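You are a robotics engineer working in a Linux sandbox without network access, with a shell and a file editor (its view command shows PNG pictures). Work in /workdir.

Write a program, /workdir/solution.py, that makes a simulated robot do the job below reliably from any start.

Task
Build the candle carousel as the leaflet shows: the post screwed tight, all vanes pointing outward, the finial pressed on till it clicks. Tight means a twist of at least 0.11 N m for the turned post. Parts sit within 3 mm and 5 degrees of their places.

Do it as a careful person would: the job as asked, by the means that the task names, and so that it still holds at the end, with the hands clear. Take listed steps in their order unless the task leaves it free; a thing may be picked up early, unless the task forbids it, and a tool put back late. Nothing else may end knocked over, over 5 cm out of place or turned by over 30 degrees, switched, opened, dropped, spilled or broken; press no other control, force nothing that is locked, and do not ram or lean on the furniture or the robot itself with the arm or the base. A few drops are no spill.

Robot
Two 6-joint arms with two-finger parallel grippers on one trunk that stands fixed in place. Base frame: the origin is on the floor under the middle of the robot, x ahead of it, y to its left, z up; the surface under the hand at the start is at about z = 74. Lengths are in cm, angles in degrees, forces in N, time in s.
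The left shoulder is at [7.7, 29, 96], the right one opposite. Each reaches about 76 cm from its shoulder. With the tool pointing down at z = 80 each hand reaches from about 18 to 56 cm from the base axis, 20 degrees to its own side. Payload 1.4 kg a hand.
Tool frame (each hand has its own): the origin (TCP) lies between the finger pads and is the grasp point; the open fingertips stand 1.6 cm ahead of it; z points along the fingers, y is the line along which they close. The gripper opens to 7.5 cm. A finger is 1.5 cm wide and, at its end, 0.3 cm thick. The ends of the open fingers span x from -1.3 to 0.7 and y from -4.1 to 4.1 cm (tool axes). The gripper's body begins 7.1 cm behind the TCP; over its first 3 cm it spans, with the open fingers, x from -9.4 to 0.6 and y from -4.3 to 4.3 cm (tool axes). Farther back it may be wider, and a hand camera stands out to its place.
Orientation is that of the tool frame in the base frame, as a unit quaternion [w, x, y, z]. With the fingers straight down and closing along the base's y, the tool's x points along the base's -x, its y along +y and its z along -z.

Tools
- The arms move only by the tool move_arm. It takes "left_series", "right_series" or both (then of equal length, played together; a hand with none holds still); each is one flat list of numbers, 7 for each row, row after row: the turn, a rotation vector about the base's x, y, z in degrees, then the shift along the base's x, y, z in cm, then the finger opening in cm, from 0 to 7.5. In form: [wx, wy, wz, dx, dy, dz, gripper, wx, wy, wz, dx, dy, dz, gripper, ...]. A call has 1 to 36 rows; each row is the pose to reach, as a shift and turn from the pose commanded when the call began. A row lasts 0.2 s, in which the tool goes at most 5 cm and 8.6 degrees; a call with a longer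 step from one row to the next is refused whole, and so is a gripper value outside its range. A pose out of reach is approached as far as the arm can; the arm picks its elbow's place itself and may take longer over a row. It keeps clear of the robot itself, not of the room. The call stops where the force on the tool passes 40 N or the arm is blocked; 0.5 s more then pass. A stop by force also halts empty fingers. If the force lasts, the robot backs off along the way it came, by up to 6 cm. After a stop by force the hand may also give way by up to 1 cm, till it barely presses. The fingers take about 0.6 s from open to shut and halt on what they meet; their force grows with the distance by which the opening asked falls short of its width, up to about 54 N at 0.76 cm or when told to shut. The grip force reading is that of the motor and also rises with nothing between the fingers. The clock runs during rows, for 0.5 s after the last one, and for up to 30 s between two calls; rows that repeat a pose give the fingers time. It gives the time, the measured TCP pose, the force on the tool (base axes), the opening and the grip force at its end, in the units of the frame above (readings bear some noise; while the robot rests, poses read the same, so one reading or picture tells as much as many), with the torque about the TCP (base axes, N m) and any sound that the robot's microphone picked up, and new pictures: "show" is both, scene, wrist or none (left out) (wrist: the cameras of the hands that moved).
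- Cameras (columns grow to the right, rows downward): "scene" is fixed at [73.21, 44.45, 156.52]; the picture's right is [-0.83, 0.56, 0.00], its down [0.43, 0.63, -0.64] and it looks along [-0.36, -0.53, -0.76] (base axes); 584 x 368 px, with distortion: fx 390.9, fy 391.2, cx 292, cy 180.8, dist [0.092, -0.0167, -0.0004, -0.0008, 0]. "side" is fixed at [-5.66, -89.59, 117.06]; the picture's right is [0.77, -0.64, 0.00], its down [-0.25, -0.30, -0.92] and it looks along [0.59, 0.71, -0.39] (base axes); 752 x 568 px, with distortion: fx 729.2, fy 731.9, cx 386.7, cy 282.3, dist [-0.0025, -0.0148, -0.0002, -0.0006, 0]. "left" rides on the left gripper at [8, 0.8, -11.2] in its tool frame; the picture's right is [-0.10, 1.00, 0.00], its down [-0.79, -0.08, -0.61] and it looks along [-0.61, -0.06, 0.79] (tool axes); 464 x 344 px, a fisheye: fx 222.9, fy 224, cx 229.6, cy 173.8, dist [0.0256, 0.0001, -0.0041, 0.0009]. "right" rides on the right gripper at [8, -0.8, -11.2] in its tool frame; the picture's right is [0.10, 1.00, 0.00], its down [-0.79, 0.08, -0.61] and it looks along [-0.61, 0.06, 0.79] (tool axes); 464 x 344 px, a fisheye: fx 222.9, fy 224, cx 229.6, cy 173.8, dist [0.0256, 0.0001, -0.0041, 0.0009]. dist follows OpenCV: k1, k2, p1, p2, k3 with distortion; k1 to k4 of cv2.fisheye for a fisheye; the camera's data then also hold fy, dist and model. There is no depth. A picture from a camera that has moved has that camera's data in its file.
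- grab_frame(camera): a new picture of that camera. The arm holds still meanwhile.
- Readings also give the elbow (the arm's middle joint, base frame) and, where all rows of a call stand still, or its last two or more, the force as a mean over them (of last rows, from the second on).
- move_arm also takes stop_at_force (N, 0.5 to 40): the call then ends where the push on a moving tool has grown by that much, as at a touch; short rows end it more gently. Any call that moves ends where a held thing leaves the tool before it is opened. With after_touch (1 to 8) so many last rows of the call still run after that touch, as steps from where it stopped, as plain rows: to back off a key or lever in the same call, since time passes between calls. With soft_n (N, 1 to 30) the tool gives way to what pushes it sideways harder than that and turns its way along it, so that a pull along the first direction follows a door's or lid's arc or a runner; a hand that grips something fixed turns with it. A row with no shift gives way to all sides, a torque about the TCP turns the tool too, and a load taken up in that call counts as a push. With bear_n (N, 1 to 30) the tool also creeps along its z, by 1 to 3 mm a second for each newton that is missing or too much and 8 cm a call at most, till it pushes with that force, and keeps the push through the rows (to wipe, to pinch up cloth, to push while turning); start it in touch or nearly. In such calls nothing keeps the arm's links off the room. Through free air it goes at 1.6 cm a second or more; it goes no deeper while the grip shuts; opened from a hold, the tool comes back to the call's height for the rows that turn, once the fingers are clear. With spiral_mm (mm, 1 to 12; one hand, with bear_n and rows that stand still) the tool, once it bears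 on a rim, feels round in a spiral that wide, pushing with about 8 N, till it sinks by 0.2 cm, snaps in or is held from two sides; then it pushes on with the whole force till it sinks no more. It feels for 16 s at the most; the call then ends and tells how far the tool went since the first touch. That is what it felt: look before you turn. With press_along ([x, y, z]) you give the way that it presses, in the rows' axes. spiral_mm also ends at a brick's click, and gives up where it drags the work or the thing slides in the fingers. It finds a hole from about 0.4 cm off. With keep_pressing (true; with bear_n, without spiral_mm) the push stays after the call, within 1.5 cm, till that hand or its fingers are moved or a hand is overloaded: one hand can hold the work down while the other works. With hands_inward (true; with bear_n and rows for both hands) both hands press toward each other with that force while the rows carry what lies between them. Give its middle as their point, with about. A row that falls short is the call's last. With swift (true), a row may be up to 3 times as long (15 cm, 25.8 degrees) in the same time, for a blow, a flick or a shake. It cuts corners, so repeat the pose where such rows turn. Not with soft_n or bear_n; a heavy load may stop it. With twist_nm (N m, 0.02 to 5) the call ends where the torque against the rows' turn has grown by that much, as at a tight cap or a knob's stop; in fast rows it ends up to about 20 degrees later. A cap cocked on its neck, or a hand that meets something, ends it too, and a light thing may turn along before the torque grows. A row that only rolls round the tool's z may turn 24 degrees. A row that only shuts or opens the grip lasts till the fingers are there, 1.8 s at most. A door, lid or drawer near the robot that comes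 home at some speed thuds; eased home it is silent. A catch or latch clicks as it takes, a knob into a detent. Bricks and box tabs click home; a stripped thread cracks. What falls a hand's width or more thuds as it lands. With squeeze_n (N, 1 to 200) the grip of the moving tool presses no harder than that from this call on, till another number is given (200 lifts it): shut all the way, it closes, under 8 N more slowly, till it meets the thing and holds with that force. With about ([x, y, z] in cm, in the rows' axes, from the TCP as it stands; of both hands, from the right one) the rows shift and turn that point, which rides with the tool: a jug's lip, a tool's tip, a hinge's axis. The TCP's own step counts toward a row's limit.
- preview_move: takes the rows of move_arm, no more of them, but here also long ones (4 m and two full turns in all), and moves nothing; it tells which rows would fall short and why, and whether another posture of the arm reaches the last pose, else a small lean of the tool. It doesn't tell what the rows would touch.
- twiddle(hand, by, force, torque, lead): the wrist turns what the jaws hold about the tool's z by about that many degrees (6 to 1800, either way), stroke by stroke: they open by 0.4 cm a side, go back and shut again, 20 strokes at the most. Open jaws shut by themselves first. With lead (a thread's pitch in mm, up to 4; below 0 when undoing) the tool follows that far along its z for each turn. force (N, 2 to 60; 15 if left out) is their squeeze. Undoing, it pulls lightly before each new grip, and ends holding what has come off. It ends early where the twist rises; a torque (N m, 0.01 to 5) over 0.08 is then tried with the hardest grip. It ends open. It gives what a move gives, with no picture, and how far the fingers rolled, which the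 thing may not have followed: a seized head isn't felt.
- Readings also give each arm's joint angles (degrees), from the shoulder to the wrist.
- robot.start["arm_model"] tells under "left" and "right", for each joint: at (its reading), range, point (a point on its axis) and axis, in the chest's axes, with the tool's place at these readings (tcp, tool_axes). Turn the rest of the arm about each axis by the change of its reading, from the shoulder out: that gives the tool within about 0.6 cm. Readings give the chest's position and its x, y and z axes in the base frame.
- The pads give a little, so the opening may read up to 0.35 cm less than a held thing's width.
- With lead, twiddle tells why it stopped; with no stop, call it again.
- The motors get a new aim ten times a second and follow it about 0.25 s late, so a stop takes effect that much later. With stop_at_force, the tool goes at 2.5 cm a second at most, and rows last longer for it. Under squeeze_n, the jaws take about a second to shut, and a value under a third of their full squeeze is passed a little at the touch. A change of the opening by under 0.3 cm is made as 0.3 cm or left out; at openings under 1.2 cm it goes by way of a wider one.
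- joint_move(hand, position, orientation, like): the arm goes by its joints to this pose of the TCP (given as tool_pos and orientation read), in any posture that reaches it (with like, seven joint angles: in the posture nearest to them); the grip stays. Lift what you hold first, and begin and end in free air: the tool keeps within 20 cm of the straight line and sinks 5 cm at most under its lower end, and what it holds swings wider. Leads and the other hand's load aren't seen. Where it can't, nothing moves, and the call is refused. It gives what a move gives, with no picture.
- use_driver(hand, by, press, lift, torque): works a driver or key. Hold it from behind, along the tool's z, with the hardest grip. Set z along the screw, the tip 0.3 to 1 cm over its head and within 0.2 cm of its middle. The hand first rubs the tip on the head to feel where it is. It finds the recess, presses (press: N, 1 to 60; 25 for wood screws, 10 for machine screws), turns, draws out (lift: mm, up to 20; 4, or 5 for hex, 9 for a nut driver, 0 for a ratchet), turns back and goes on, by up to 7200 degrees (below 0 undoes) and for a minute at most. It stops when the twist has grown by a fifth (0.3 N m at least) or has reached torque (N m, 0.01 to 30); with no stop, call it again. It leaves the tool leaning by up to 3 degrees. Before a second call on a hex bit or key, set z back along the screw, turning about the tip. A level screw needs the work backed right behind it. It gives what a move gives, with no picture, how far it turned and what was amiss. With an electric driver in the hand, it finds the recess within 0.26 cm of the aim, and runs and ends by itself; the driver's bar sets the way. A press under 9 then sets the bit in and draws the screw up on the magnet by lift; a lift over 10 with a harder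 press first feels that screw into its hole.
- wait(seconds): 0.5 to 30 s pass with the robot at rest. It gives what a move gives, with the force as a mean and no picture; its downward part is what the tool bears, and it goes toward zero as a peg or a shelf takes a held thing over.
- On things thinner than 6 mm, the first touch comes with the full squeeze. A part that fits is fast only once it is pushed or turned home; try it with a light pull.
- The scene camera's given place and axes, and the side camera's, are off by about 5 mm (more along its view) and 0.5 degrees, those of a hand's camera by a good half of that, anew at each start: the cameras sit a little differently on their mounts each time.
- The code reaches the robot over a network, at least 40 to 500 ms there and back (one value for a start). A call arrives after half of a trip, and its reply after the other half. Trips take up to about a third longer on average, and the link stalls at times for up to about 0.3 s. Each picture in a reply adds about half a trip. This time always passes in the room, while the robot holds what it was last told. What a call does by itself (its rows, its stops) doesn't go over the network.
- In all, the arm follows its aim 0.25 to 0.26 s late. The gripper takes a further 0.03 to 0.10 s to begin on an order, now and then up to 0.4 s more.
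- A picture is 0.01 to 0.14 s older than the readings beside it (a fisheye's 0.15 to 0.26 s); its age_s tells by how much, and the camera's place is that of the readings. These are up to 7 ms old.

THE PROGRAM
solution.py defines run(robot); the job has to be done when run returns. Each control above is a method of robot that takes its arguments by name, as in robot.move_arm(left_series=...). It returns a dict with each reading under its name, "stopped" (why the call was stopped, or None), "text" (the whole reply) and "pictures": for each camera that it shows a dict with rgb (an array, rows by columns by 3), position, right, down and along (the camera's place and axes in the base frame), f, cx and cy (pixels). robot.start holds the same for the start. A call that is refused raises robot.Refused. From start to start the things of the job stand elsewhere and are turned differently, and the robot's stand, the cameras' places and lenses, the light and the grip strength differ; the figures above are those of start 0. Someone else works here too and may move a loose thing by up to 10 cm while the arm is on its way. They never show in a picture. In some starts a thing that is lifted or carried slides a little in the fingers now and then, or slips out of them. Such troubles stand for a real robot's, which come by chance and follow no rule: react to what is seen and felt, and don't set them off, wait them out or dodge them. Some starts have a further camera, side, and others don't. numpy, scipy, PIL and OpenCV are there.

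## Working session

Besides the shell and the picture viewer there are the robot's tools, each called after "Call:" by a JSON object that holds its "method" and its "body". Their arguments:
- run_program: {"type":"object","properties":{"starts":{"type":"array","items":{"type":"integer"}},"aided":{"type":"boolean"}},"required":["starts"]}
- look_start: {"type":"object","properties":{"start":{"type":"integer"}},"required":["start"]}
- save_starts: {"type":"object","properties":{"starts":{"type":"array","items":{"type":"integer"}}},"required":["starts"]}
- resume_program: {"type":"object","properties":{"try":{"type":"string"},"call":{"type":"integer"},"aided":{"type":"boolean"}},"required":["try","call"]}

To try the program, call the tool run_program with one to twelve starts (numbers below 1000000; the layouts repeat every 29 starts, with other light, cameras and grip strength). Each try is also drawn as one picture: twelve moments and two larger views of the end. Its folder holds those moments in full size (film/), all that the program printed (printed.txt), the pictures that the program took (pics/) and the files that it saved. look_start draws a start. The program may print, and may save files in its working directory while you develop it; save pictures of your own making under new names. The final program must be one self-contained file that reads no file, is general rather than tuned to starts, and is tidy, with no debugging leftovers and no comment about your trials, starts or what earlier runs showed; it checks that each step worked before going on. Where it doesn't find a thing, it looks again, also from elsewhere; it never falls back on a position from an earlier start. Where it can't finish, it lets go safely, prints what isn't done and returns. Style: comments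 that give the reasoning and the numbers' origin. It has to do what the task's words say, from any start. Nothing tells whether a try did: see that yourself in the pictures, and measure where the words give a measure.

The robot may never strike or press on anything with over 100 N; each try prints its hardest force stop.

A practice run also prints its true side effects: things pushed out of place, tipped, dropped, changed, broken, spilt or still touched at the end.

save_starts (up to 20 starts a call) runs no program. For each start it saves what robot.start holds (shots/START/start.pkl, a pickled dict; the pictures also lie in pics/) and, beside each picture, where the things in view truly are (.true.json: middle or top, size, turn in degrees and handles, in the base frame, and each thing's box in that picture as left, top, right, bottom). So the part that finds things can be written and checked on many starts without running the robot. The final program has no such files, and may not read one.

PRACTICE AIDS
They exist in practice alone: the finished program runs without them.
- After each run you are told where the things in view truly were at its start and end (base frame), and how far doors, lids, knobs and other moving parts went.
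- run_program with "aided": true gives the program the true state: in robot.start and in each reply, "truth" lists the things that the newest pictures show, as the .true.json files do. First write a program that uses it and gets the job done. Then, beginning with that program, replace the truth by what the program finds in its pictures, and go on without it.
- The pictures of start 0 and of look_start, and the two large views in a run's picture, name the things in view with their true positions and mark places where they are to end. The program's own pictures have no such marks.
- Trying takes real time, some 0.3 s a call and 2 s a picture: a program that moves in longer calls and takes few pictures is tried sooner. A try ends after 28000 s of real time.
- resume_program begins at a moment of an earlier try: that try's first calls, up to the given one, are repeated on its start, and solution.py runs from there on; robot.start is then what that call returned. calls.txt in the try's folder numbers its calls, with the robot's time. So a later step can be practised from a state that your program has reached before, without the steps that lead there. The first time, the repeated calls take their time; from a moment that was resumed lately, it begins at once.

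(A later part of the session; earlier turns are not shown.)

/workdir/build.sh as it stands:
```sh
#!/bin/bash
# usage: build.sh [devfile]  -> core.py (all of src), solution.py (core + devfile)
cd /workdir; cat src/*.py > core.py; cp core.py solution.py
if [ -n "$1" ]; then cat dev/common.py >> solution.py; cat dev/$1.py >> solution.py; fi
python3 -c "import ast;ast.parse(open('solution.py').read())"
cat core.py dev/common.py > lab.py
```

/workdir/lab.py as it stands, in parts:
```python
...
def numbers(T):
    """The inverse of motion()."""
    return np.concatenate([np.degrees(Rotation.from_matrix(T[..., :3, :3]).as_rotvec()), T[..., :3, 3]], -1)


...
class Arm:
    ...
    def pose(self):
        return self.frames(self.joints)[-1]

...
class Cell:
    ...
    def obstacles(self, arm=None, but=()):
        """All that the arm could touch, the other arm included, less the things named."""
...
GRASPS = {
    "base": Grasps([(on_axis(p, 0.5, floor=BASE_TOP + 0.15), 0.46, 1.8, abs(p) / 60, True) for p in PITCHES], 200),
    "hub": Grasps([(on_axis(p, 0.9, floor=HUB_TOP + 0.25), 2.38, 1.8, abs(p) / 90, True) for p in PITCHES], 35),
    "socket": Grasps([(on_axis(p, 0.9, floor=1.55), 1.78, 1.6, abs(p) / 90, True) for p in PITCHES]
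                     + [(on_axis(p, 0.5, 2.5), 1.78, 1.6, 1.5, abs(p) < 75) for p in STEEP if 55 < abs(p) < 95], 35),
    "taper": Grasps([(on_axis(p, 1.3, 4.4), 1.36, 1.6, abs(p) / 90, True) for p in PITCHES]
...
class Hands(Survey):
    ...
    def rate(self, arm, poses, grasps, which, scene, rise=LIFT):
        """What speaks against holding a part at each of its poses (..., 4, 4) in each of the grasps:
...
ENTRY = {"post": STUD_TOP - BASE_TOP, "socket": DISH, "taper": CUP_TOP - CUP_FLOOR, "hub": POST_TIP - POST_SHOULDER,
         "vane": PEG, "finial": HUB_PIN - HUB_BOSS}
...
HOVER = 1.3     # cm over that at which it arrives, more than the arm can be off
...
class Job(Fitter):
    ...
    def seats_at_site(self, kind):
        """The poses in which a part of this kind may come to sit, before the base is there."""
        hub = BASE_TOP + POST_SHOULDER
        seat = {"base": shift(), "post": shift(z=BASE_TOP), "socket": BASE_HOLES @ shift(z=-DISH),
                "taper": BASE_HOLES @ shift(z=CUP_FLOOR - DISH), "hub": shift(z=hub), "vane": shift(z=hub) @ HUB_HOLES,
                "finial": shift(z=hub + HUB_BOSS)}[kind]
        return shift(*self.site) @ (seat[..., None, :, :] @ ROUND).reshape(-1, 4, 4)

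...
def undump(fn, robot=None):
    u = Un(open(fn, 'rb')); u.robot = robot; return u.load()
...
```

```bash
cd /workdir && cat src/40_shapes.py src/85_fit.py src/87_turn.py
```

```text
# ---------------------------------------------------------------------------------------------
# The parts' shapes. Their sizes were measured by fitting these models to many calibrated pictures.
# ---------------------------------------------------------------------------------------------

SMOOTH, CREASE, RIM = range(3)      # a smooth edge shows only as an outline; a rim is a hole's


class Shape:
    """Edges to look for in pictures, convex solids, and points on the skin."""

    def __init__(self, spacing=0.3):
        self.spacing, self.edges, self.clouds = spacing, [], []

    def edge(self, points, along, face, other_face, sharp):
        self.edges.append(np.hstack(np.broadcast_arrays(points, along, face, other_face)
                                    + (np.full((len(points), 1), sharp),)))

    def ring(self, centre, radius, face, other_face, sharp):
        """A circle round z; its two faces' normals are given as (outward, upward)."""
        out = circle(1, 0, max(12, int(2 * np.pi * radius / self.spacing)), 0.5)
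        self.edge(centre + radius * out, np.cross(UP, out), face[0] * out + face[1] * UP,
                  other_face[0] * out + other_face[1] * UP, sharp)
        return self

    def turned(self, *profile):
        """A body of revolution from its (radius, z) profile, bottom to top."""
        profile = np.array(profile, float)
        rise = np.diff(profile, axis=0)
        face = unit(np.c_[rise[:, 1], -rise[:, 0]])
        for k in range(1, len(rise)):
            self.ring(profile[k, 1] * UP, profile[k, 0], face[k - 1], face[k], int(face[k - 1] @ face[k] < 0.7))
        for k in np.flatnonzero(rise[:, 1] > 0.01):
            count = max(1, int(norm(rise[k]) / self.spacing))
            for part in (np.arange(count) + 0.5) / count:
                self.edge(circle(*(profile[k] + part * rise[k]), 32), circle(*unit(rise[k]), 32),
                          circle(*face[k], 32, -0.5), circle(*face[k], 32, 0.5), SMOOTH)
            self.clouds.append(np.vstack([circle(*profile[k]), circle(*profile[k + 1])]))
        return self

    def prism(self, corners, z0, z1, T=np.eye(4)):
        """A convex outline, counter-clockwise, raised from z0 to z1 and then moved by T."""
        corners = np.c_[corners, np.zeros(len(corners))] @ T[:3, :3].T + T[:3, 3]
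        up, sides = T[:3, 2], np.roll(corners, -1, 0) - corners
        faces, thick = unit(np.cross(sides, up)), z1 - z0 > 0.5
        for k, side in enumerate(sides):
            count = max(2, int(norm(side) / self.spacing))
            line = corners[k] + (np.arange(count)[:, None] + 0.5) / count * side
            self.edge(line + z0 * up, unit(side), faces[k], -up, int(thick))
            self.edge(line + z1 * up, unit(side), faces[k], up, int(thick))
            if thick:
                heights = z0 + (np.arange(4)[:, None] + 0.5) / 4 * (z1 - z0)
                self.edge(corners[k] + heights * up, up, faces[k - 1], faces[k], CREASE)
        self.clouds.append(np.vstack([corners + z0 * up, corners + z1 * up]))
        return self

    def block(self, half_x, half_y, z0, z1, T=np.eye(4)):
        return self.prism([(-half_x, -half_y), (half_x, -half_y), (half_x, half_y), (-half_x, half_y)], z0, z1, T)

    def round_holes(self, poses, radius):
        for T in poses:
            self.ring(T[:3, 3], radius, (0, 1), (-1, 0), RIM)
        return self

    def square_holes(self, poses, half):
        for T in (poses[:, None] @ turn(Z, [0, 90, 180, 270])).reshape(-1, 4, 4):
            self.edge(moved(T, box((half,), (-half / 2, 0, half / 2), (0,))), T[:3, 1], UP, -T[:3, 0], RIM)
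        return self

    def done(self, steel_from=np.inf):
        edges = np.vstack(self.edges)
        self.points, self.along, self.face, self.other_face = np.split(edges[:, :12], 4, axis=1)
        self.sharp = edges[:, 12].astype(int)
        self.solids = Solids.around(*self.clouds)
        _, one_per_cell = np.unique(np.round(self.points / 0.6), axis=0, return_index=True)
        self.skin = spheres(self.points[one_per_cell])
        self.middle = (self.points.min(0) + self.points.max(0)) / 2
        self.size = norm(self.points - self.middle).max()
        halo = self.points + 0.8 * unit(self.face + self.other_face)
        self.halo = spread(halo[self.solids.clearance(spheres(halo)[:, None]) > 0.55], 50)
        self.marks = spread(self.points[self.points[:, 2] < steel_from], 40)     # steel mirrors the mat
        return self


BASE_TOP, STUD_TOP, POST_SHOULDER, POST_TIP = 1.7, 3.0, 14.17, 16.76
HUB_TOP, HUB_BOSS, HUB_PIN, PEG = 1.8, 3.9, 4.75, 1.43
DISH, CUP_FLOOR, CUP_TOP = 1.12, 1.4, 3.25
BASE_HOLES = turn(Z, 45 + 90 * np.arange(4)) @ shift(7.2, 0, BASE_TOP)
HUB_HOLES = turn(Z, 60 * np.arange(6)) @ shift(3.1, 0, HUB_TOP)
DROOP = shift(z=0.1) @ turn(Y, 2.7)     # how a vane rests in its hole
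# A vane's origin is the top of its peg, its x runs along the blade, which is pitched about x.
BLADE = shift(z=0.83) @ turn(X, 31.5)
BLADE_OUTLINE = [(0.69, -0.52), (6.58, -2.07), (7.77, -1.48), (8.27, 0), (7.77, 1.48), (6.58, 2.07), (0.69, 0.52)]
# The bench's origin is the middle of its front edge. Three racks are screwed to it.
BENCH_DEPTH, BENCH_HALF_WIDTH = 66.9, 64.8
RACKS = ((shift(10.8, -28.8), 1.8, 15.0, 2.1), (shift(10.8, 28.8), 2.0, 13.5, 1.5), (shift(19.8, 28.8), 1.8, 13.5, 2.1))
VANE_RACK_HOLES = shift(10.8, -28.8 + 5.2 * (np.arange(6) - 2.5), 2.1)
SOCKET_RACK_HOLES = shift(10.8, 28.8 + 7.2 * (np.arange(4) - 1.5), 1.5)
TAPER_RACK_SEATS = shift(19.81, 28.79 + 7.21 * (np.arange(4) - 1.5), 0.6)
# What must only be kept clear of: the leaflet on its stand, the goods along the bench's back, and
# the walls behind and left of the bench.
FURNITURE = Solids.around([(42, -1.5, 0), (36.8, -43.7, 0), (58.2, -3, 28), (52.8, -45.6, 28), (62.5, -4, 0), (57, -46, 0)],
                          box((54, 70), (-70, 70), (0, 13)), box((BENCH_DEPTH, 90), (-80, 80), (0, 90)),
                          box((-40, 90), (BENCH_HALF_WIDTH + 3, 90), (0, 90)))


def bench_shape():
    shape = Shape(0.7)
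    for T, half_x, half_y, height in RACKS:
        shape.block(half_x, half_y, 0, height, T)
    front = box((0,), np.linspace(-60, 60, 100), (0,))
    shape.edge(front, np.eye(3)[Y], UP, unit([0.01, 0, -1]), SMOOTH)
    return shape.square_holes(VANE_RACK_HOLES, 0.54).round_holes(SOCKET_RACK_HOLES, 1.02).done()


SHAPES = {
    "bench": bench_shape(),
    "base": Shape(0.5).turned((0, 0), (9.5, 0), (9.5, BASE_TOP), (0, BASE_TOP))
                      .turned((0.23, BASE_TOP), (0.23, STUD_TOP), (0, STUD_TOP)).round_holes(BASE_HOLES, 0.92).done(1.8),
    "hub": Shape().turned((0, 0), (4.2, 0), (4.2, HUB_TOP), (1.19, HUB_TOP), (1.19, HUB_BOSS), (0.38, HUB_BOSS),
                          (0.38, HUB_PIN), (0, HUB_PIN)).square_holes(HUB_HOLES, 0.54).done(),
    "post": Shape().turned((0, 0), (2.09, 0), (2.09, 1.42), (0.88, 3.01), (1.31, 4.93), (1.32, 11.15), (0.99, 12.33),
                           (1.07, 13.4), (0.23, POST_SHOULDER), (0.22, POST_TIP), (0, POST_TIP)).done(14),
    "vane": Shape().block(0.69, 0.59, 0, 1.72).block(0.47, 0.47, -PEG, 0).prism(BLADE_OUTLINE, -0.1, 0.1, BLADE).done(),
    "socket": Shape().turned((0, 0), (0.85, 0), (0.85, DISH), (1.75, DISH), (1.87, 1.32), (0.88, 1.2), (0.88, 3.05),
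                             (0.93, CUP_TOP), (0, CUP_TOP)).round_holes([shift(z=CUP_TOP)], 0.78).done(),
    "taper": Shape().turned((0, 0), (0.68, 0), (0.68, 5.55), (0.47, 6.4), (0.12, 6.75), (0, 6.75)).done(),
    "finial": Shape().turned((0, 0), (1.05, 0), (1.1, 0.8), (1.14, 1.5), (0.93, 2.3), (0.52, 3.3), (0.06, 4.0),
                             (0, 4.0)).done(),
}
COUNTS = {"base": 1, "hub": 1, "post": 1, "taper": 4, "socket": 4, "finial": 1, "vane": 6}
# How parts come to lie on the bench top, as the pictures show them.
LIES = {"vane": shift(z=0.69) @ turn(Y, -8) @ turn(X, -82.5), "post": shift(z=2.08) @ turn(Y, 95),
        "finial": shift(z=1.45) @ turn(Y, 101), "taper": shift(z=0.68) @ turn(Y, 90)}


# Doubts about a pose: tilts and turn in degrees, shifts in cm. In a grip (tool axes) the pads
# settle one shift and two turns; the rest can slide.
STANDING, LYING = np.array([0.03, 0.03, 8, 0.5, 0.5, 0.004]), np.array([6, 6, 8, 0.5, 0.5, 0.3])
GRIPPED, GAUGED = np.array([0.8, 6, 0.8, 0.25, 0.012, 0.25]), np.array([0.2, 0.3, 0.2, 0.01, 0.005, 0.01])
CARRIED = np.array([0.8, 1, 0.8, 0.05, 0.012, 0.05])    # for the hand's own camera, which sees no depth
SEATED = np.array([0.6, 0.6, 0.6, 0.06, 0.06, 0.06])


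class Thing:
    def __init__(self, kind, pose):
        self.kind, self.shape, self.pose = kind, SHAPES[kind], pose
        self.in_hand = None     # its pose in the tool frame while a hand holds it
        self.host, self.seat = None, None   # what it is fitted to, and its pose in that one's frame
        self.anchor = None      # where a grip, seat or rack should have it; repeated fits can't stray from that
        self.tries = 0          # how often handling it has failed

    @property
    def middle(self):
        return moved(self.pose, self.shape.middle[None])[0]

    @property
    def tilt(self):
        return angle(self.pose[:3, 2], UP)

    @property
    def doubt(self):
        """How far it may be from where it is thought to be, as six spreads (see adjust)."""
        if self.in_hand is not None:       # the finial is round both ways, so the pads don't square it up
            return GRIPPED * ((8, 1, 8, 1, 2, 1) if self.kind == "finial" else 1)
        if self.host or self.anchor is not None:       # the hub is free to spin, and vanes rattle
            return SEATED * {"hub": (2, 2, 12, 1, 1, 1), "vane": (3, 3, 3, 2, 2, 2)}.get(self.kind, (2, 2, 2, 1.5, 1.5, 1))
        return STANDING if self.tilt < 1 and abs(self.pose[2, 3] - TABLE) < 0.1 else LYING

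    def other_guesses(self):
        """Where else it may have got to, each as a list of (thing, attribute, value)."""
        if self.in_hand is not None:        # swung about the pads' middle, or slid between them
            slid = [shift(x, 0, 1 + z) @ turn(Y, swing) @ shift(z=-1) @ self.in_hand for swing in (0, 12, -12, 25, -25)
                    for x, z in ((0, 0), (0.5, 0), (-0.5, 0), (0, 0.5), (0, 1.0))]
            return [[(self, "in_hand", T), (self, "anchor", T)] for T in slid]
        if self.host:
            return [[(hub, "seat", hub.seat @ turn(Z, spin))] for hub in self.line() if hub.kind == "hub"
                    for spin in (3, -3, 7, -7, 12, -12, 18, -18, 26, -26)]
        middle = shift(*self.middle)
        return [[(self, "pose", shift(x, y) @ middle @ turn(Z, yaw) @ inverse(middle) @ self.pose)]
                for x, y, yaw in zip(*grid((-1, 0, 1), (-1, 0, 1), (-12, 12))) if self.anchor is None]

    def solids(self):
        return self.shape.solids.at(self.pose)

    def line(self):
        """Itself, what it is fitted to, and so on down."""
        return [self] + (self.host.line() if self.host else [])


def carry_along(things):
    """Let fitted parts follow their hosts."""
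    for thing in sorted(things, key=lambda t: len(t.line())):
        if thing.host:
            thing.pose = thing.host.pose @ thing.seat


# ---------------------------------------------------------------------------------------------
# Fitting: one hand brings a part over its seat while both cameras watch the gap.
# ---------------------------------------------------------------------------------------------

# How far over its seat each part first meets its hole or pin.
ENTRY = {"post": STUD_TOP - BASE_TOP, "socket": DISH, "taper": CUP_TOP - CUP_FLOOR, "hub": POST_TIP - POST_SHOULDER,
         "vane": PEG, "finial": HUB_PIN - HUB_BOSS}
THREAD = 0.38   # how far over the base the post stands when its thread begins
HOVER = 1.3     # cm over that at which it arrives, more than the arm can be off


def tip_of(part):
    """The point of a part that meets its seat first."""
    return -PEG * UP * (part.kind == "vane")


class Fitter(Hands):
    def watch(self, arm, point, tools):
        """Put the other hand's camera where it best sees round a point and the held part, clear of this
        arm at these tool poses. A hand's own camera can't tell how far along its view the part sits."""
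        other, part = self.other(arm), arm.held
        points = np.vstack([point + circle(0.9, 0.1, 8), point + circle(0.9, 0.6, 8, 0.5),
                            moved(part.pose, spread(part.shape.halo, 10))])
        swept = [arm.solids(joints, 4.5) for joints in arm.solve(tools) if np.isfinite(joints).all()]
        scene = Solids.join([t.solids() for t in self.things()] + [arm.solids()])
        # The part can slide and swing between the pads, which shows best in a look along their closing line.
        known = 0.2 * tells_of(points - (arm.pose @ arm.camera)[:3, 3]) + 4 * np.outer(arm.pose[:3, 1], arm.pose[:3, 1])
        other.fix = np.eye(4)
        if not self.viewpoint(other, points, known, (12, 30), scene, swept):
            raise Failed(f"the {other.name} camera found no place to watch from")
        trace("watch", (other.pose @ other.camera)[:3, 3] - point)

    def doubts_down(self, thing):
        """The doubts about a thing, all that it is fitted to, and a hub's vanes. The base seldom stirs."""
        return {t: t.doubt / (4 if t.kind == "base" else 1) for t in thing.line() + self.wheel() * (thing.kind == "hub")}

    def measure(self, part, host, seat, doubt=GAUGED):
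        """Look with both cameras; returns where the part's tip is from its place in the seat."""
        self.expect(self.arms, {part: doubt, **self.doubts_down(host)}, (6, 4, 3, 2, 2))
        off = moved(inverse(host.pose @ seat) @ part.pose, tip_of(part)[None])[0] - tip_of(part)
        trace("off", off, numbers(inverse(host.pose @ seat) @ part.pose)[:3], "grip", numbers(part.in_hand @ inverse(part.anchor)))
        shot(self, part, 3 if part.kind != "hub" else 5, moved(part.pose, tip_of(part)[None])[0])
        return off

    def enter(self, arm, host, seat):
        """Start the held part in its seat. The hand lands about as far off as the holes are wider
        than the pegs, so it dips gently, looks whether the part went in, and else tries again."""
        part, entry = arm.held, ENTRY[arm.held.kind]

        def tool(height):
            return host.pose @ seat @ shift(z=height) @ inverse(part.in_hand)

        self.reach(arm, tool(entry + HOVER))
        self.watch(arm, moved(host.pose @ seat, tip_of(part)[None] + entry * UP)[0],
                   np.array([tool(0), tool(0) @ shift(z=-BACK_OFF)]))
        for _ in range(7):
            # Up here the part's outline stands clear of the seat's, so this is where the grip is gauged.
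            self.measure(part, host, seat, part.doubt)
            part.anchor = part.in_hand
            self.glide(arm, tool(entry + 0.35), 0.3)
            for attempt in range(4):
                trace("trim", self.trim(arm, tool(entry + 0.35), moved(part.in_hand, tip_of(part)[None])[0],
                                        (1, 1, 1.5, 0.04, 0.04, 0.15), 3))
                off = self.measure(part, host, seat) - (entry + 0.35) * UP
                if norm(off[:2]) < 0.06 + 0.025 * attempt and abs(off[2]) < 0.25:
                    break
            self.glide(arm, tool(entry - 0.5), 0.15, learn=False)
            off = self.measure(part, host, seat)
            if off[2] < entry - 0.2 and norm(off[:2]) < 0.3:
                return
            self.glide(arm, tool(entry + HOVER), 0.3)
        raise Failed(f"the {part.kind} did not find its hole")

    def sink(self, arm, host, seat, push):
        """Lower the entered part into its seat and push on it."""
        part = arm.held
        if not arm.strain.any():
            self.glide(arm, host.pose @ seat @ inverse(part.in_hand), 0.15, learn=False)
        deepest = min((inverse(host.pose @ seat) @ part.pose)[2, 3], 0)
        reply = self.glide(arm, host.pose @ seat @ shift(z=deepest) @ inverse(part.in_hand), 0.05, learn=False, push=push)
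        trace("sink", push, numbers(inverse(host.pose @ seat) @ part.pose), reply[arm.name + "_ft_force"], said(reply))

    def leave(self, arm, host, seat):
        """Let go of the part in its seat, and see that it stays there."""
        part = arm.held
        self.glide(arm, arm.pose, learn=False)      # or the hand would plunge as it opens
        self.let_go(arm, GRASPS[part.kind].opening[arm.grasp])
        if part.kind == "hub":
            seat = frame((inverse(host.pose) @ part.pose)[:3, 0], UP, seat[:3, 3])
        part.host = host
        part.seat = part.anchor = seat = seat @ DROOP if part.kind == "vane" else seat
        carry_along(self.parts)
        self.expect(self.arms, {**self.doubts_down(host), part: part.doubt * (1, 1, 1, 1, 1, 4)}, (14, 9, 6, 4, 2))
        off = inverse(seat) @ part.seat
        trace("left", numbers(off)); shot(self, part, 3 if part.kind not in ("hub", "vane") else 5)
        if part.kind == "hub":
            part.anchor = None
        if norm(off[:3, 3]) > 0.3:
            part.host = part.seat = part.anchor = None
            raise Failed(f"the {part.kind} doesn't sit in its place")

    # ----- turning things about the carousel's axis -----

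    def free_holes(self, host):
        """The holes of the base or hub, in its frame, that hold no socket or vane yet."""
        holes = BASE_HOLES if host.kind == "base" else HUB_HOLES
        taken = [t.seat[:2, 3] for t in self.parts if t.host is host and t.kind in ("socket", "vane")]
        return holes[cdist(holes[:, :2, 3], taken + [(0, 0)]).min(1) > 1.5]

    def spin(self, hub, steps):
        """Turn the hub by so many steps of 15 degrees, or as far toward that as one stroke goes."""
        axis, way, scene = frame(hub.pose[:3, 0], UP, hub.pose[:3, 3]), np.sign(steps), self.obstacles()
        cost = np.array([self.rate(arm, axis @ ROUND, PIN_GRASPS, slice(None), scene, 1.0) for arm in self.arms])
        worst, count = cost + PIN_GRASPS.cost, 0
        while count < abs(steps) and np.isfinite(np.maximum(worst, np.roll(cost, -way * (count + 1), 1))).any():
            count += 1
            worst = np.maximum(worst, np.roll(cost, -way * count, 1))
        if not count:
            raise Failed("no hand can spin the hub")
        a, k, g = np.unravel_index(np.argmin(worst), worst.shape)
        arm, hold = self.arms[a], ROUND[k] @ PIN_GRASPS.poses[g]
        trace("spin", arm.name, steps, count, g)

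        def tool(degrees=0.0):
            return frame(axis[:3, 0], UP, hub.pose[:3, 3]) @ turn(Z, degrees) @ hold

        self.reach(arm, tool() @ shift(z=-BACK_OFF), PIN_GRASPS.opening[g])
        self.expect([arm], self.doubts_down(hub))
        self.close_on(arm, tool(), PIN_GRASPS.squeeze)
        self.follow(arm, arm.solve(tool(way * np.arange(5, 15 * count + 1, 5.0))), learn=False)
        hub.seat = hub.seat @ turn(Z, 15 * way * count)
        carry_along(self.parts)
        self.let_go(arm, arm.gap + 1.2)
        self.expect([arm], self.doubts_down(hub), (12, 7, 4, 2))

    def spin_for(self, arm, grasp):
        """Spin the hub, if need be, so that this arm can fill a hole in this grasp, and more after it."""
        hub, steps = self.the("hub"), np.arange(-12, 12)
        for _ in range(3):
            seats = hub.pose @ turn(Z, 15 * steps)[:, None] @ self.free_holes(hub)
            cost = self.rate(arm, seats, GRASPS["vane"], [grasp], self.obstacles(but=self.wheel()), PEG + HOVER)[..., 0]
            if cost[steps == 0].min() <= cost.min() + 0.45:
                return
            self.spin(hub, steps[np.argmin(cost.min(1) + 0.02 * np.abs(steps) - 0.15 * (cost < cost.min() + 0.4).sum(1))])

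    def screw(self, post):
        """Screw the post down in strokes, pushing on it so that the base keeps still on the mat.

        The wrist's reading of the twist is its own friction while the thread runs. Once it has risen
        by twice the task's 0.11 N m, the post is tight; soon after that the pads or the base slip,
        which saves the thread."""
        base, hold, yaws = post.host, GRASPS["post"].poses[0], np.arange(360, -361, -6.0)

        def tools(degrees):
            return shift(*post.pose[:3, 3]) @ turn(Z, degrees) @ hold

        strokes = []
        for arm in self.arms:
            joints = arm.solve(tools(yaws))
            free = spare_range(joints) > 0
            free[free] = self.room(arm, joints[free], self.obstacles(but=[post]), 4.6) > 1
            runs = ndimage.label(free)[0]
            strokes.append(yaws[free & (runs == np.argmax(np.bincount(runs, free)))][:45])
        arm, stroke = max(zip(self.arms, strokes), key=lambda pair: len(pair[1]))
        if len(stroke) < 8:
            raise Failed("no hand can turn the post")
        trace("screw", arm.name, stroke[0], stroke[-1])
        self.reach(arm, tools(stroke[0]) @ shift(z=-1.5), 4.6)
        idle, risen = 0.2, 0
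        for _ in range(int(9 * 360 / (stroke[0] - stroke[-1])) + 1):    # the thread takes some 4 turns
            self.expect([arm], {post: np.array([0.5, 0.5, 1e-3, 0.03, 0.03, 0.1]), base: STANDING / 2})
            self.glide(arm, tools(stroke[0]))
            self.trim(arm, tools(stroke[0]), within=(2, 2, 3, 0.15, 0.15, 0.2), tries=1)
            self.shut(arm, 30)
            if abs(arm.gap - GRASPS["post"].width[0]) > 0.4:
                raise Lost(post)
            for part in np.array_split(stroke[1:], (len(stroke) + 6) // 8):
                try:
                    twist = self.follow(arm, arm.solve(tools(part)), learn=False, push=8, twist_nm=0.7)[arm.name + "_moment"][2]
                except Stopped as stop:
                    trace("screw stop", stop)
                    if "twist" not in str(stop) and "torque" not in str(stop):
                        raise
                    twist, risen = 0.7, 3
                idle = min(idle, max(twist, 0.08))
                risen += (twist > idle + 0.13) + 2 * (twist > idle + 0.22)
                trace("  turn", part[-1], twist, round(post.seat[2, 3], 2))
                if risen > 2:
                    self.glide(arm, arm.pose, learn=False)
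                    return self.let_go(arm, 4.6)
            self.glide(arm, arm.pose, learn=False)
            self.set_grip(arm, 4.6)
            self.follow(arm, arm.solve(tools(stroke[::-1])))
        raise Failed("the post doesn't get tight")

    def press(self, finial):
        """Press the finial home from above, where the wrist bears no moment. Push fits take up to 25 N."""
        grasps, upright = GRASPS["finial"], np.arange(5)
        poses = frame(finial.pose[:3, 0], UP, finial.pose[:3, 3]) @ ROUND
        cost = np.array([self.rate(arm, poses, grasps, upright, self.obstacles(but=[finial]), 1.0) for arm in self.arms])
        cost += 3 * grasps.cost[upright] + self.random.uniform(0, finial.tries, cost.shape)
        if not np.isfinite(cost.min()):
            raise Failed("no hand can press on the finial")
        a, k, g = np.unravel_index(np.argmin(cost), cost.shape)
        arm, hold = self.arms[a], shift(*-finial.pose[:3, 3]) @ poses[k] @ grasps.poses[g]
        self.reach(arm, shift(*finial.pose[:3, 3]) @ hold @ shift(z=-BACK_OFF), grasps.opening[g])
        self.expect([arm], self.doubts_down(finial))
        self.close_on(arm, shift(*finial.pose[:3, 3]) @ hold, grasps.squeeze)
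        tool = arm.pose
        for push in (14, 21, 28, 35):
            if not self.clicked:
                reply = self.glide(arm, shift(z=-0.2) @ tool, 0.05, learn=False, push=push)
                trace("press", push, reply[arm.name + "_ft_force"], numbers(inverse(tool) @ arm.pose), said(reply))
        self.glide(arm, arm.pose, learn=False)
        self.let_go(arm, grasps.opening[g])
        if not self.clicked:
            raise Failed("the finial did not click")
```

```bash
cd /workdir && for s in 3 5 11; do echo "== $s"; cut -c1-200 runs/031_start$s/trace.txt | grep -v "look\|closed\|down" | head -30; done
```

```text
== 3
[46 114s] found [('base', ([52.3, -1.7, 75.5]), 0), ('hub', ([ 53. , -19.4,  76.4]), 0), ('taper', ([49.7, 18.3, 78. ]), 0), ('taper', ([49.5, 25.5, 78. ]), 0), ('taper', ([49.3, 32.7, 78. ]), 0), ('t
[46 115s] STEP 46 cpu 26 fitted 0
[46 116s] pick socket left 0 [36.4 14.8 75.6] 0
[55 136s] put socket [39.6 49.6 74. ] 0
[63 147s] STEP 63 cpu 27 fitted 0
[63 148s] pick vane left 12 [35.   3.2 75.3] 15
[73 160s] put vane [48.9 48.8 74.7] 83
[81 173s] STEP 81 cpu 29 fitted 0
[81 173s] pick base right 6 [52.2 -1.7 75.5] 34
[90 183s] put base [38.6  3.6 74. ] 0
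[98 194s] STEP 98 cpu 29 fitted 0
[98 194s] FAILURE Blocked('no way was found to take the post') choose < fetch < fit < step < work
[110 214s] inspect [('base', (0.88))]
[110 214s] STEP 110 cpu 31 fitted 0
[110 215s] pick taper left 0 [49.3 32.7 78. ] 0
[119 227s] put taper [32.2 48.  74. ] 0
[127 237s] STEP 127 cpu 33 fitted 0
[127 237s] FAILURE Blocked('no way was found to take the post') choose < fetch < fit < step < work
[141 257s] inspect [('base', (0.88))]
[141 257s] STEP 141 cpu 35 fitted 0
[141 259s] pick taper left 0 [49.5 25.5 77.9] 0
[153 272s] put taper [35.  55.5 74. ] 0
[161 284s] STEP 161 cpu 37 fitted 0
[161 285s] FAILURE Blocked('no way was found to take the post') choose < fetch < fit < step < work
[175 304s] inspect [('base', (0.9))]
[175 304s] STEP 175 cpu 39 fitted 0
[175 306s] pick taper left 0 [49.2 40.  78. ] 0
[185 318s] put taper [44.2 46.7 74. ] 0
[193 328s] STEP 193 cpu 40 fitted 0
[193 328s] FAILURE Blocked('no way was found to take the post') choose < fetch < fit < step < work
== 5
[46 105s] found [('base', ([ 42.8, -12.6,  75.5]), 0), ('hub', ([60.7,  4.9, 76.4]), 0), ('taper', ([50.3,  7.4, 78. ]), 0), ('taper', ([50.2, 14.6, 78. ]), 0), ('taper', ([50.2, 21.9, 78. ]), 0), ('t
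[46 108s] STEP 46 cpu 21 fitted 0
[74 163s] found [('vane', ([40.8, 27. , 75.2]), 53)] missing []
[74 163s] STEP 74 cpu 32 fitted 0
[74 164s] pick socket left 0 [47.8  1.  75.6] 0
[84 180s] put socket [37.7 40.4 74. ] 0
[92 194s] STEP 92 cpu 33 fitted 0
[92 194s] pick base right 0 [ 42.8 -12.7  75.5] 0
[101 205s] put base [41.1 -7.1 74. ] 0
[109 214s] STEP 109 cpu 34 fitted 0
[109 215s] FAILURE Blocked('no way was found to take the post') choose < fetch < fit < step < work
[121 235s] inspect [('base', (0.9))]
[121 235s] STEP 121 cpu 36 fitted 0
[121 236s] pick taper left 0 [50.1 29.1 78. ] 0
[132 250s] put taper [42.3 35.9 74. ] 0
[140 260s] STEP 140 cpu 38 fitted 0
[140 260s] FAILURE Blocked('no way was found to take the post') choose < fetch < fit < step < work
[154 282s] inspect [('base', (0.91))]
[154 282s] STEP 154 cpu 40 fitted 0
[154 283s] pick socket left 0 [48.8 37.7 75.6] 0
[164 296s] put socket [52.7 40.5 74. ] 0
[172 305s] STEP 172 cpu 41 fitted 0
[172 306s] FAILURE Blocked('no way was found to take the post') choose < fetch < fit < step < work
[184 328s] inspect [('base', (0.88))]
[184 328s] STEP 184 cpu 44 fitted 0
[184 329s] pick socket left 0 [52.7 40.5 75.6] 0
[193 340s] put socket [52.7 40.5 74. ] 0
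[201 349s] STEP 201 cpu 45 fitted 0
[201 350s] FAILURE Blocked('no way was found to take the post') choose < fetch < fit < step < work
[214 375s] inspect [('base', (0.89))]
== 11
[46 115s] found [('base', ([56.3, -7.8, 75.5]), 0), ('hub', ([ 60.6, -29.3,  76.4]), 0), ('taper', ([49.8,  7. , 78. ]), 0), ('taper', ([49.8, 14.2, 78. ]), 0), ('taper', ([49.7, 21.4, 78. ]), 0), ('t
[46 117s] STEP 46 cpu 24 fitted 0
[74 168s] found [] missing ['post']
[90 191s] found [] missing ['post']
[118 235s] found [] missing ['post']
[134 258s] found [] missing ['post']
[162 301s] found [] missing ['post']
[162 301s] FAILURE Failed('not found: post') recover < step < work
[192 359s] found [] missing ['post']
[208 385s] found [] missing ['post']
[236 434s] found [] missing ['post']
[252 461s] found [] missing ['post']
[281 516s] found [] missing ['post']
[281 516s] FAILURE Failed('not found: post') recover < step < work
[310 574s] found [] missing ['post']
[313 585s] OUT OF REACH [ 55.31  36.98 105.91  46.2  157.57 109.61]
[313 585s] FAILURE Failed("the right arm can't go on from its pose: it found no way there; nothing moved") renew_aim < send < follow < travel < viewpoint < sweep < search < recover < step < work
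[341 645s] found [] missing ['post']
[357 675s] found [] missing ['post']
[361 685s] FAILURE Failed('the right arm fell short of its goal') travel < viewpoint < sweep < search < recover < step < work
[364 689s] FAILURE Failed('the right arm fell short of its goal') travel < viewpoint < sweep < search < recover < step < work
[393 746s] found [] missing ['post']
[409 776s] found [] missing ['post']
[412 785s] FAILURE Failed('the right arm fell short of its goal') travel < viewpoint < sweep < search < recover < step < work
[440 844s] found [] missing ['post']
[447 857s] FAILURE Failed('the right arm fell short of its goal') travel < viewpoint < sweep < search < recover < step < work
[470 884s] FAILURE Failed('the right arm fell short of its goal') travel < viewpoint < sweep < search < recover < step < work
[490 907s] FAILURE Failed('the right arm fell short of its goal') travel < viewpoint < sweep < search < recover < step < work
[501 920s] FAILURE Failed('the right arm fell short of its goal') travel < viewpoint < sweep < search < recover < step < work
[503 923s] END the right arm fell short of its goal cpu 140
```

```bash
cd /workdir && ./build.sh full && cat > t50.py <<'EOF'
from lab import *
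for fn in sys.argv[1:]:
    c=undump('runs/'+fn+'.pkl'); print('==',fn,'site',c.site,'bench',c.bench.pose[:3,3], numbers(c.bench.pose)[2])
    part=c.blocked or c.current
    print(part.kind,part.middle,part.pose[:3,2],part.tilt)
    grasps,scene=GRASPS[part.kind],c.obstacles(but=[part]); every=np.arange(len(grasps.cost)); fitting=np.flatnonzero(grasps.fits)
    here=part.pose@grasps.turns
    picks=np.array([c.rate(a,here,grasps,every,scene) for a in c.arms])
    print('picks',[np.flatnonzero(np.isfinite(p).any(0)) for p in picks])
    seats=c.seats_at_site(part.kind); rise=ENTRY[part.kind]+HOVER
    print('fit',[np.isfinite(c.rate(a,seats,grasps,fitting,scene,rise)).sum() for a in c.arms])
    rests=c.rests(part,scene); print(len(rests))
    for r in rests[:8]:
        print(r[0,:3,3],[np.flatnonzero(np.isfinite(c.rate(a,r,grasps,every,scene)).any(0)) for a in c.arms])
EOF
OMP_NUM_THREADS=1 python t50.py 031_start3/f98 031_start5/f109
```

```text
== 031_start3/f98 site [38.64  3.59 74.  ] bench [30.22 -0.09 74.  ] 1.24148654471347
post [57.03 40.56 75.37] [ 0.31  0.95 -0.09] 95.26113779829137
picks [array([46, 47, 52, 53, 54, 58, 59, 60, 66]), array([], dtype=int64)]
fit [np.int64(16), np.int64(4)]
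96
[34.95 58.52 74.  ] [array([ 0,  1,  2,  3,  4,  5,  6,  7,  8,  9, 10, 11, 12, 14, 15, 16, 17, 18, 21, 22, 23, 24, 29, 30, 36]), array([], dtype=int64)]
[43.95 58.72 74.  ] [array([ 0,  1,  2,  3,  4,  5,  6,  7,  8,  9, 10, 11, 12, 13, 14, 15, 16, 17, 18, 20, 21, 22, 23, 24, 29, 30, 36]), array([], dtype=int64)]
[32.11 50.96 74.  ] [array([ 0,  1,  2,  3,  4,  5,  6,  7,  8,  9, 10, 11, 12, 13, 14, 15, 16, 17, 18, 19, 20, 21, 22, 23, 24, 26, 27, 29, 30]), array([], dtype=int64)]
[ 37.36 -52.45  74.  ] [array([], dtype=int64), array([ 0,  1,  2,  3,  4,  5,  6,  7,  8,  9, 10, 11, 12, 13, 14, 15, 16, 17, 18, 19, 20, 21, 22, 23, 24, 26, 27, 29, 30, 36])]
[ 36.08 -62.98  74.  ] [array([], dtype=int64), array([ 0,  1,  2,  3,  4,  5,  6,  7,  8,  9, 10, 11, 12, 13, 14, 15, 16, 17, 18, 19, 20, 21, 22, 23, 24, 26, 27, 29, 30, 36])]
[ 44.79 -49.29  74.  ] [array([], dtype=int64), array([ 0,  1,  2,  3,  4,  5,  6,  7,  8,  9, 10, 11, 12, 13, 14, 15, 16, 17, 18, 19, 20, 21, 22, 23, 24, 27, 29, 30, 36])]
[55.55 38.14 76.08] [array([60]), array([], dtype=int64)]
[58.39 45.71 76.08] [array([64, 65, 70, 71, 72]), array([], dtype=int64)]
== 031_start5/f109 site [41.1  -7.11 74.  ] bench [ 30.63 -10.69  74.  ] 0.45587506318865967
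post [66.67 27.06 75.4 ] [ 0.53 -0.85 -0.08] 94.86961454479956
picks [array([70, 71, 72]), array([], dtype=int64)]
fit [np.int64(0), np.int64(15)]
114
[42.16 49.4  74.  ] [array([ 0,  1,  2,  3,  4,  5,  6,  7,  8,  9, 10, 11, 12, 14, 15, 16, 17, 18, 21, 22, 23, 24, 29, 30]), array([], dtype=int64)]
[51.17 47.97 74.  ] [array([ 1,  2,  3,  4,  5,  6,  7,  8,  9, 10, 11, 12, 14, 15, 16, 17, 18, 21, 22, 23, 24, 29, 30, 36]), array([], dtype=int64)]
[33.14 50.83 74.  ] [array([ 0,  1,  2,  3,  4,  5,  6,  7,  8,  9, 10, 11, 12, 14, 15, 16, 17, 18, 21, 22, 23, 24, 29, 30]), array([], dtype=int64)]
[ 37.04 -61.64  74.  ] [array([], dtype=int64), array([ 0,  1,  2,  3,  4,  5,  6,  7,  8,  9, 10, 11, 12, 13, 14, 15, 16, 17, 18, 19, 20, 21, 22, 23, 24, 26, 27, 29, 30, 36])]
[ 33.98 -54.17  74.  ] [array([], dtype=int64), array([ 0,  1,  2,  3,  4,  5,  6,  7,  8,  9, 10, 11, 12, 13, 14, 15, 16, 17, 18, 19, 20, 21, 22, 23, 24, 26, 27, 29, 30, 33])]
[ 37.11 -70.64  74.  ] [array([], dtype=int64), array([ 1,  2,  3,  4,  5,  6,  7,  8,  9, 10, 11, 12, 13, 14, 15, 16, 17, 18, 19, 20, 21, 22, 23, 24, 26, 27, 29, 30, 36])]
[53.35 43.56 76.08] [array([52, 58, 59, 60, 64, 65, 66, 70, 71]), array([], dtype=int64)]
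[56.46 30.08 76.08] [array([], dtype=int64), array([], dtype=int64)]
```

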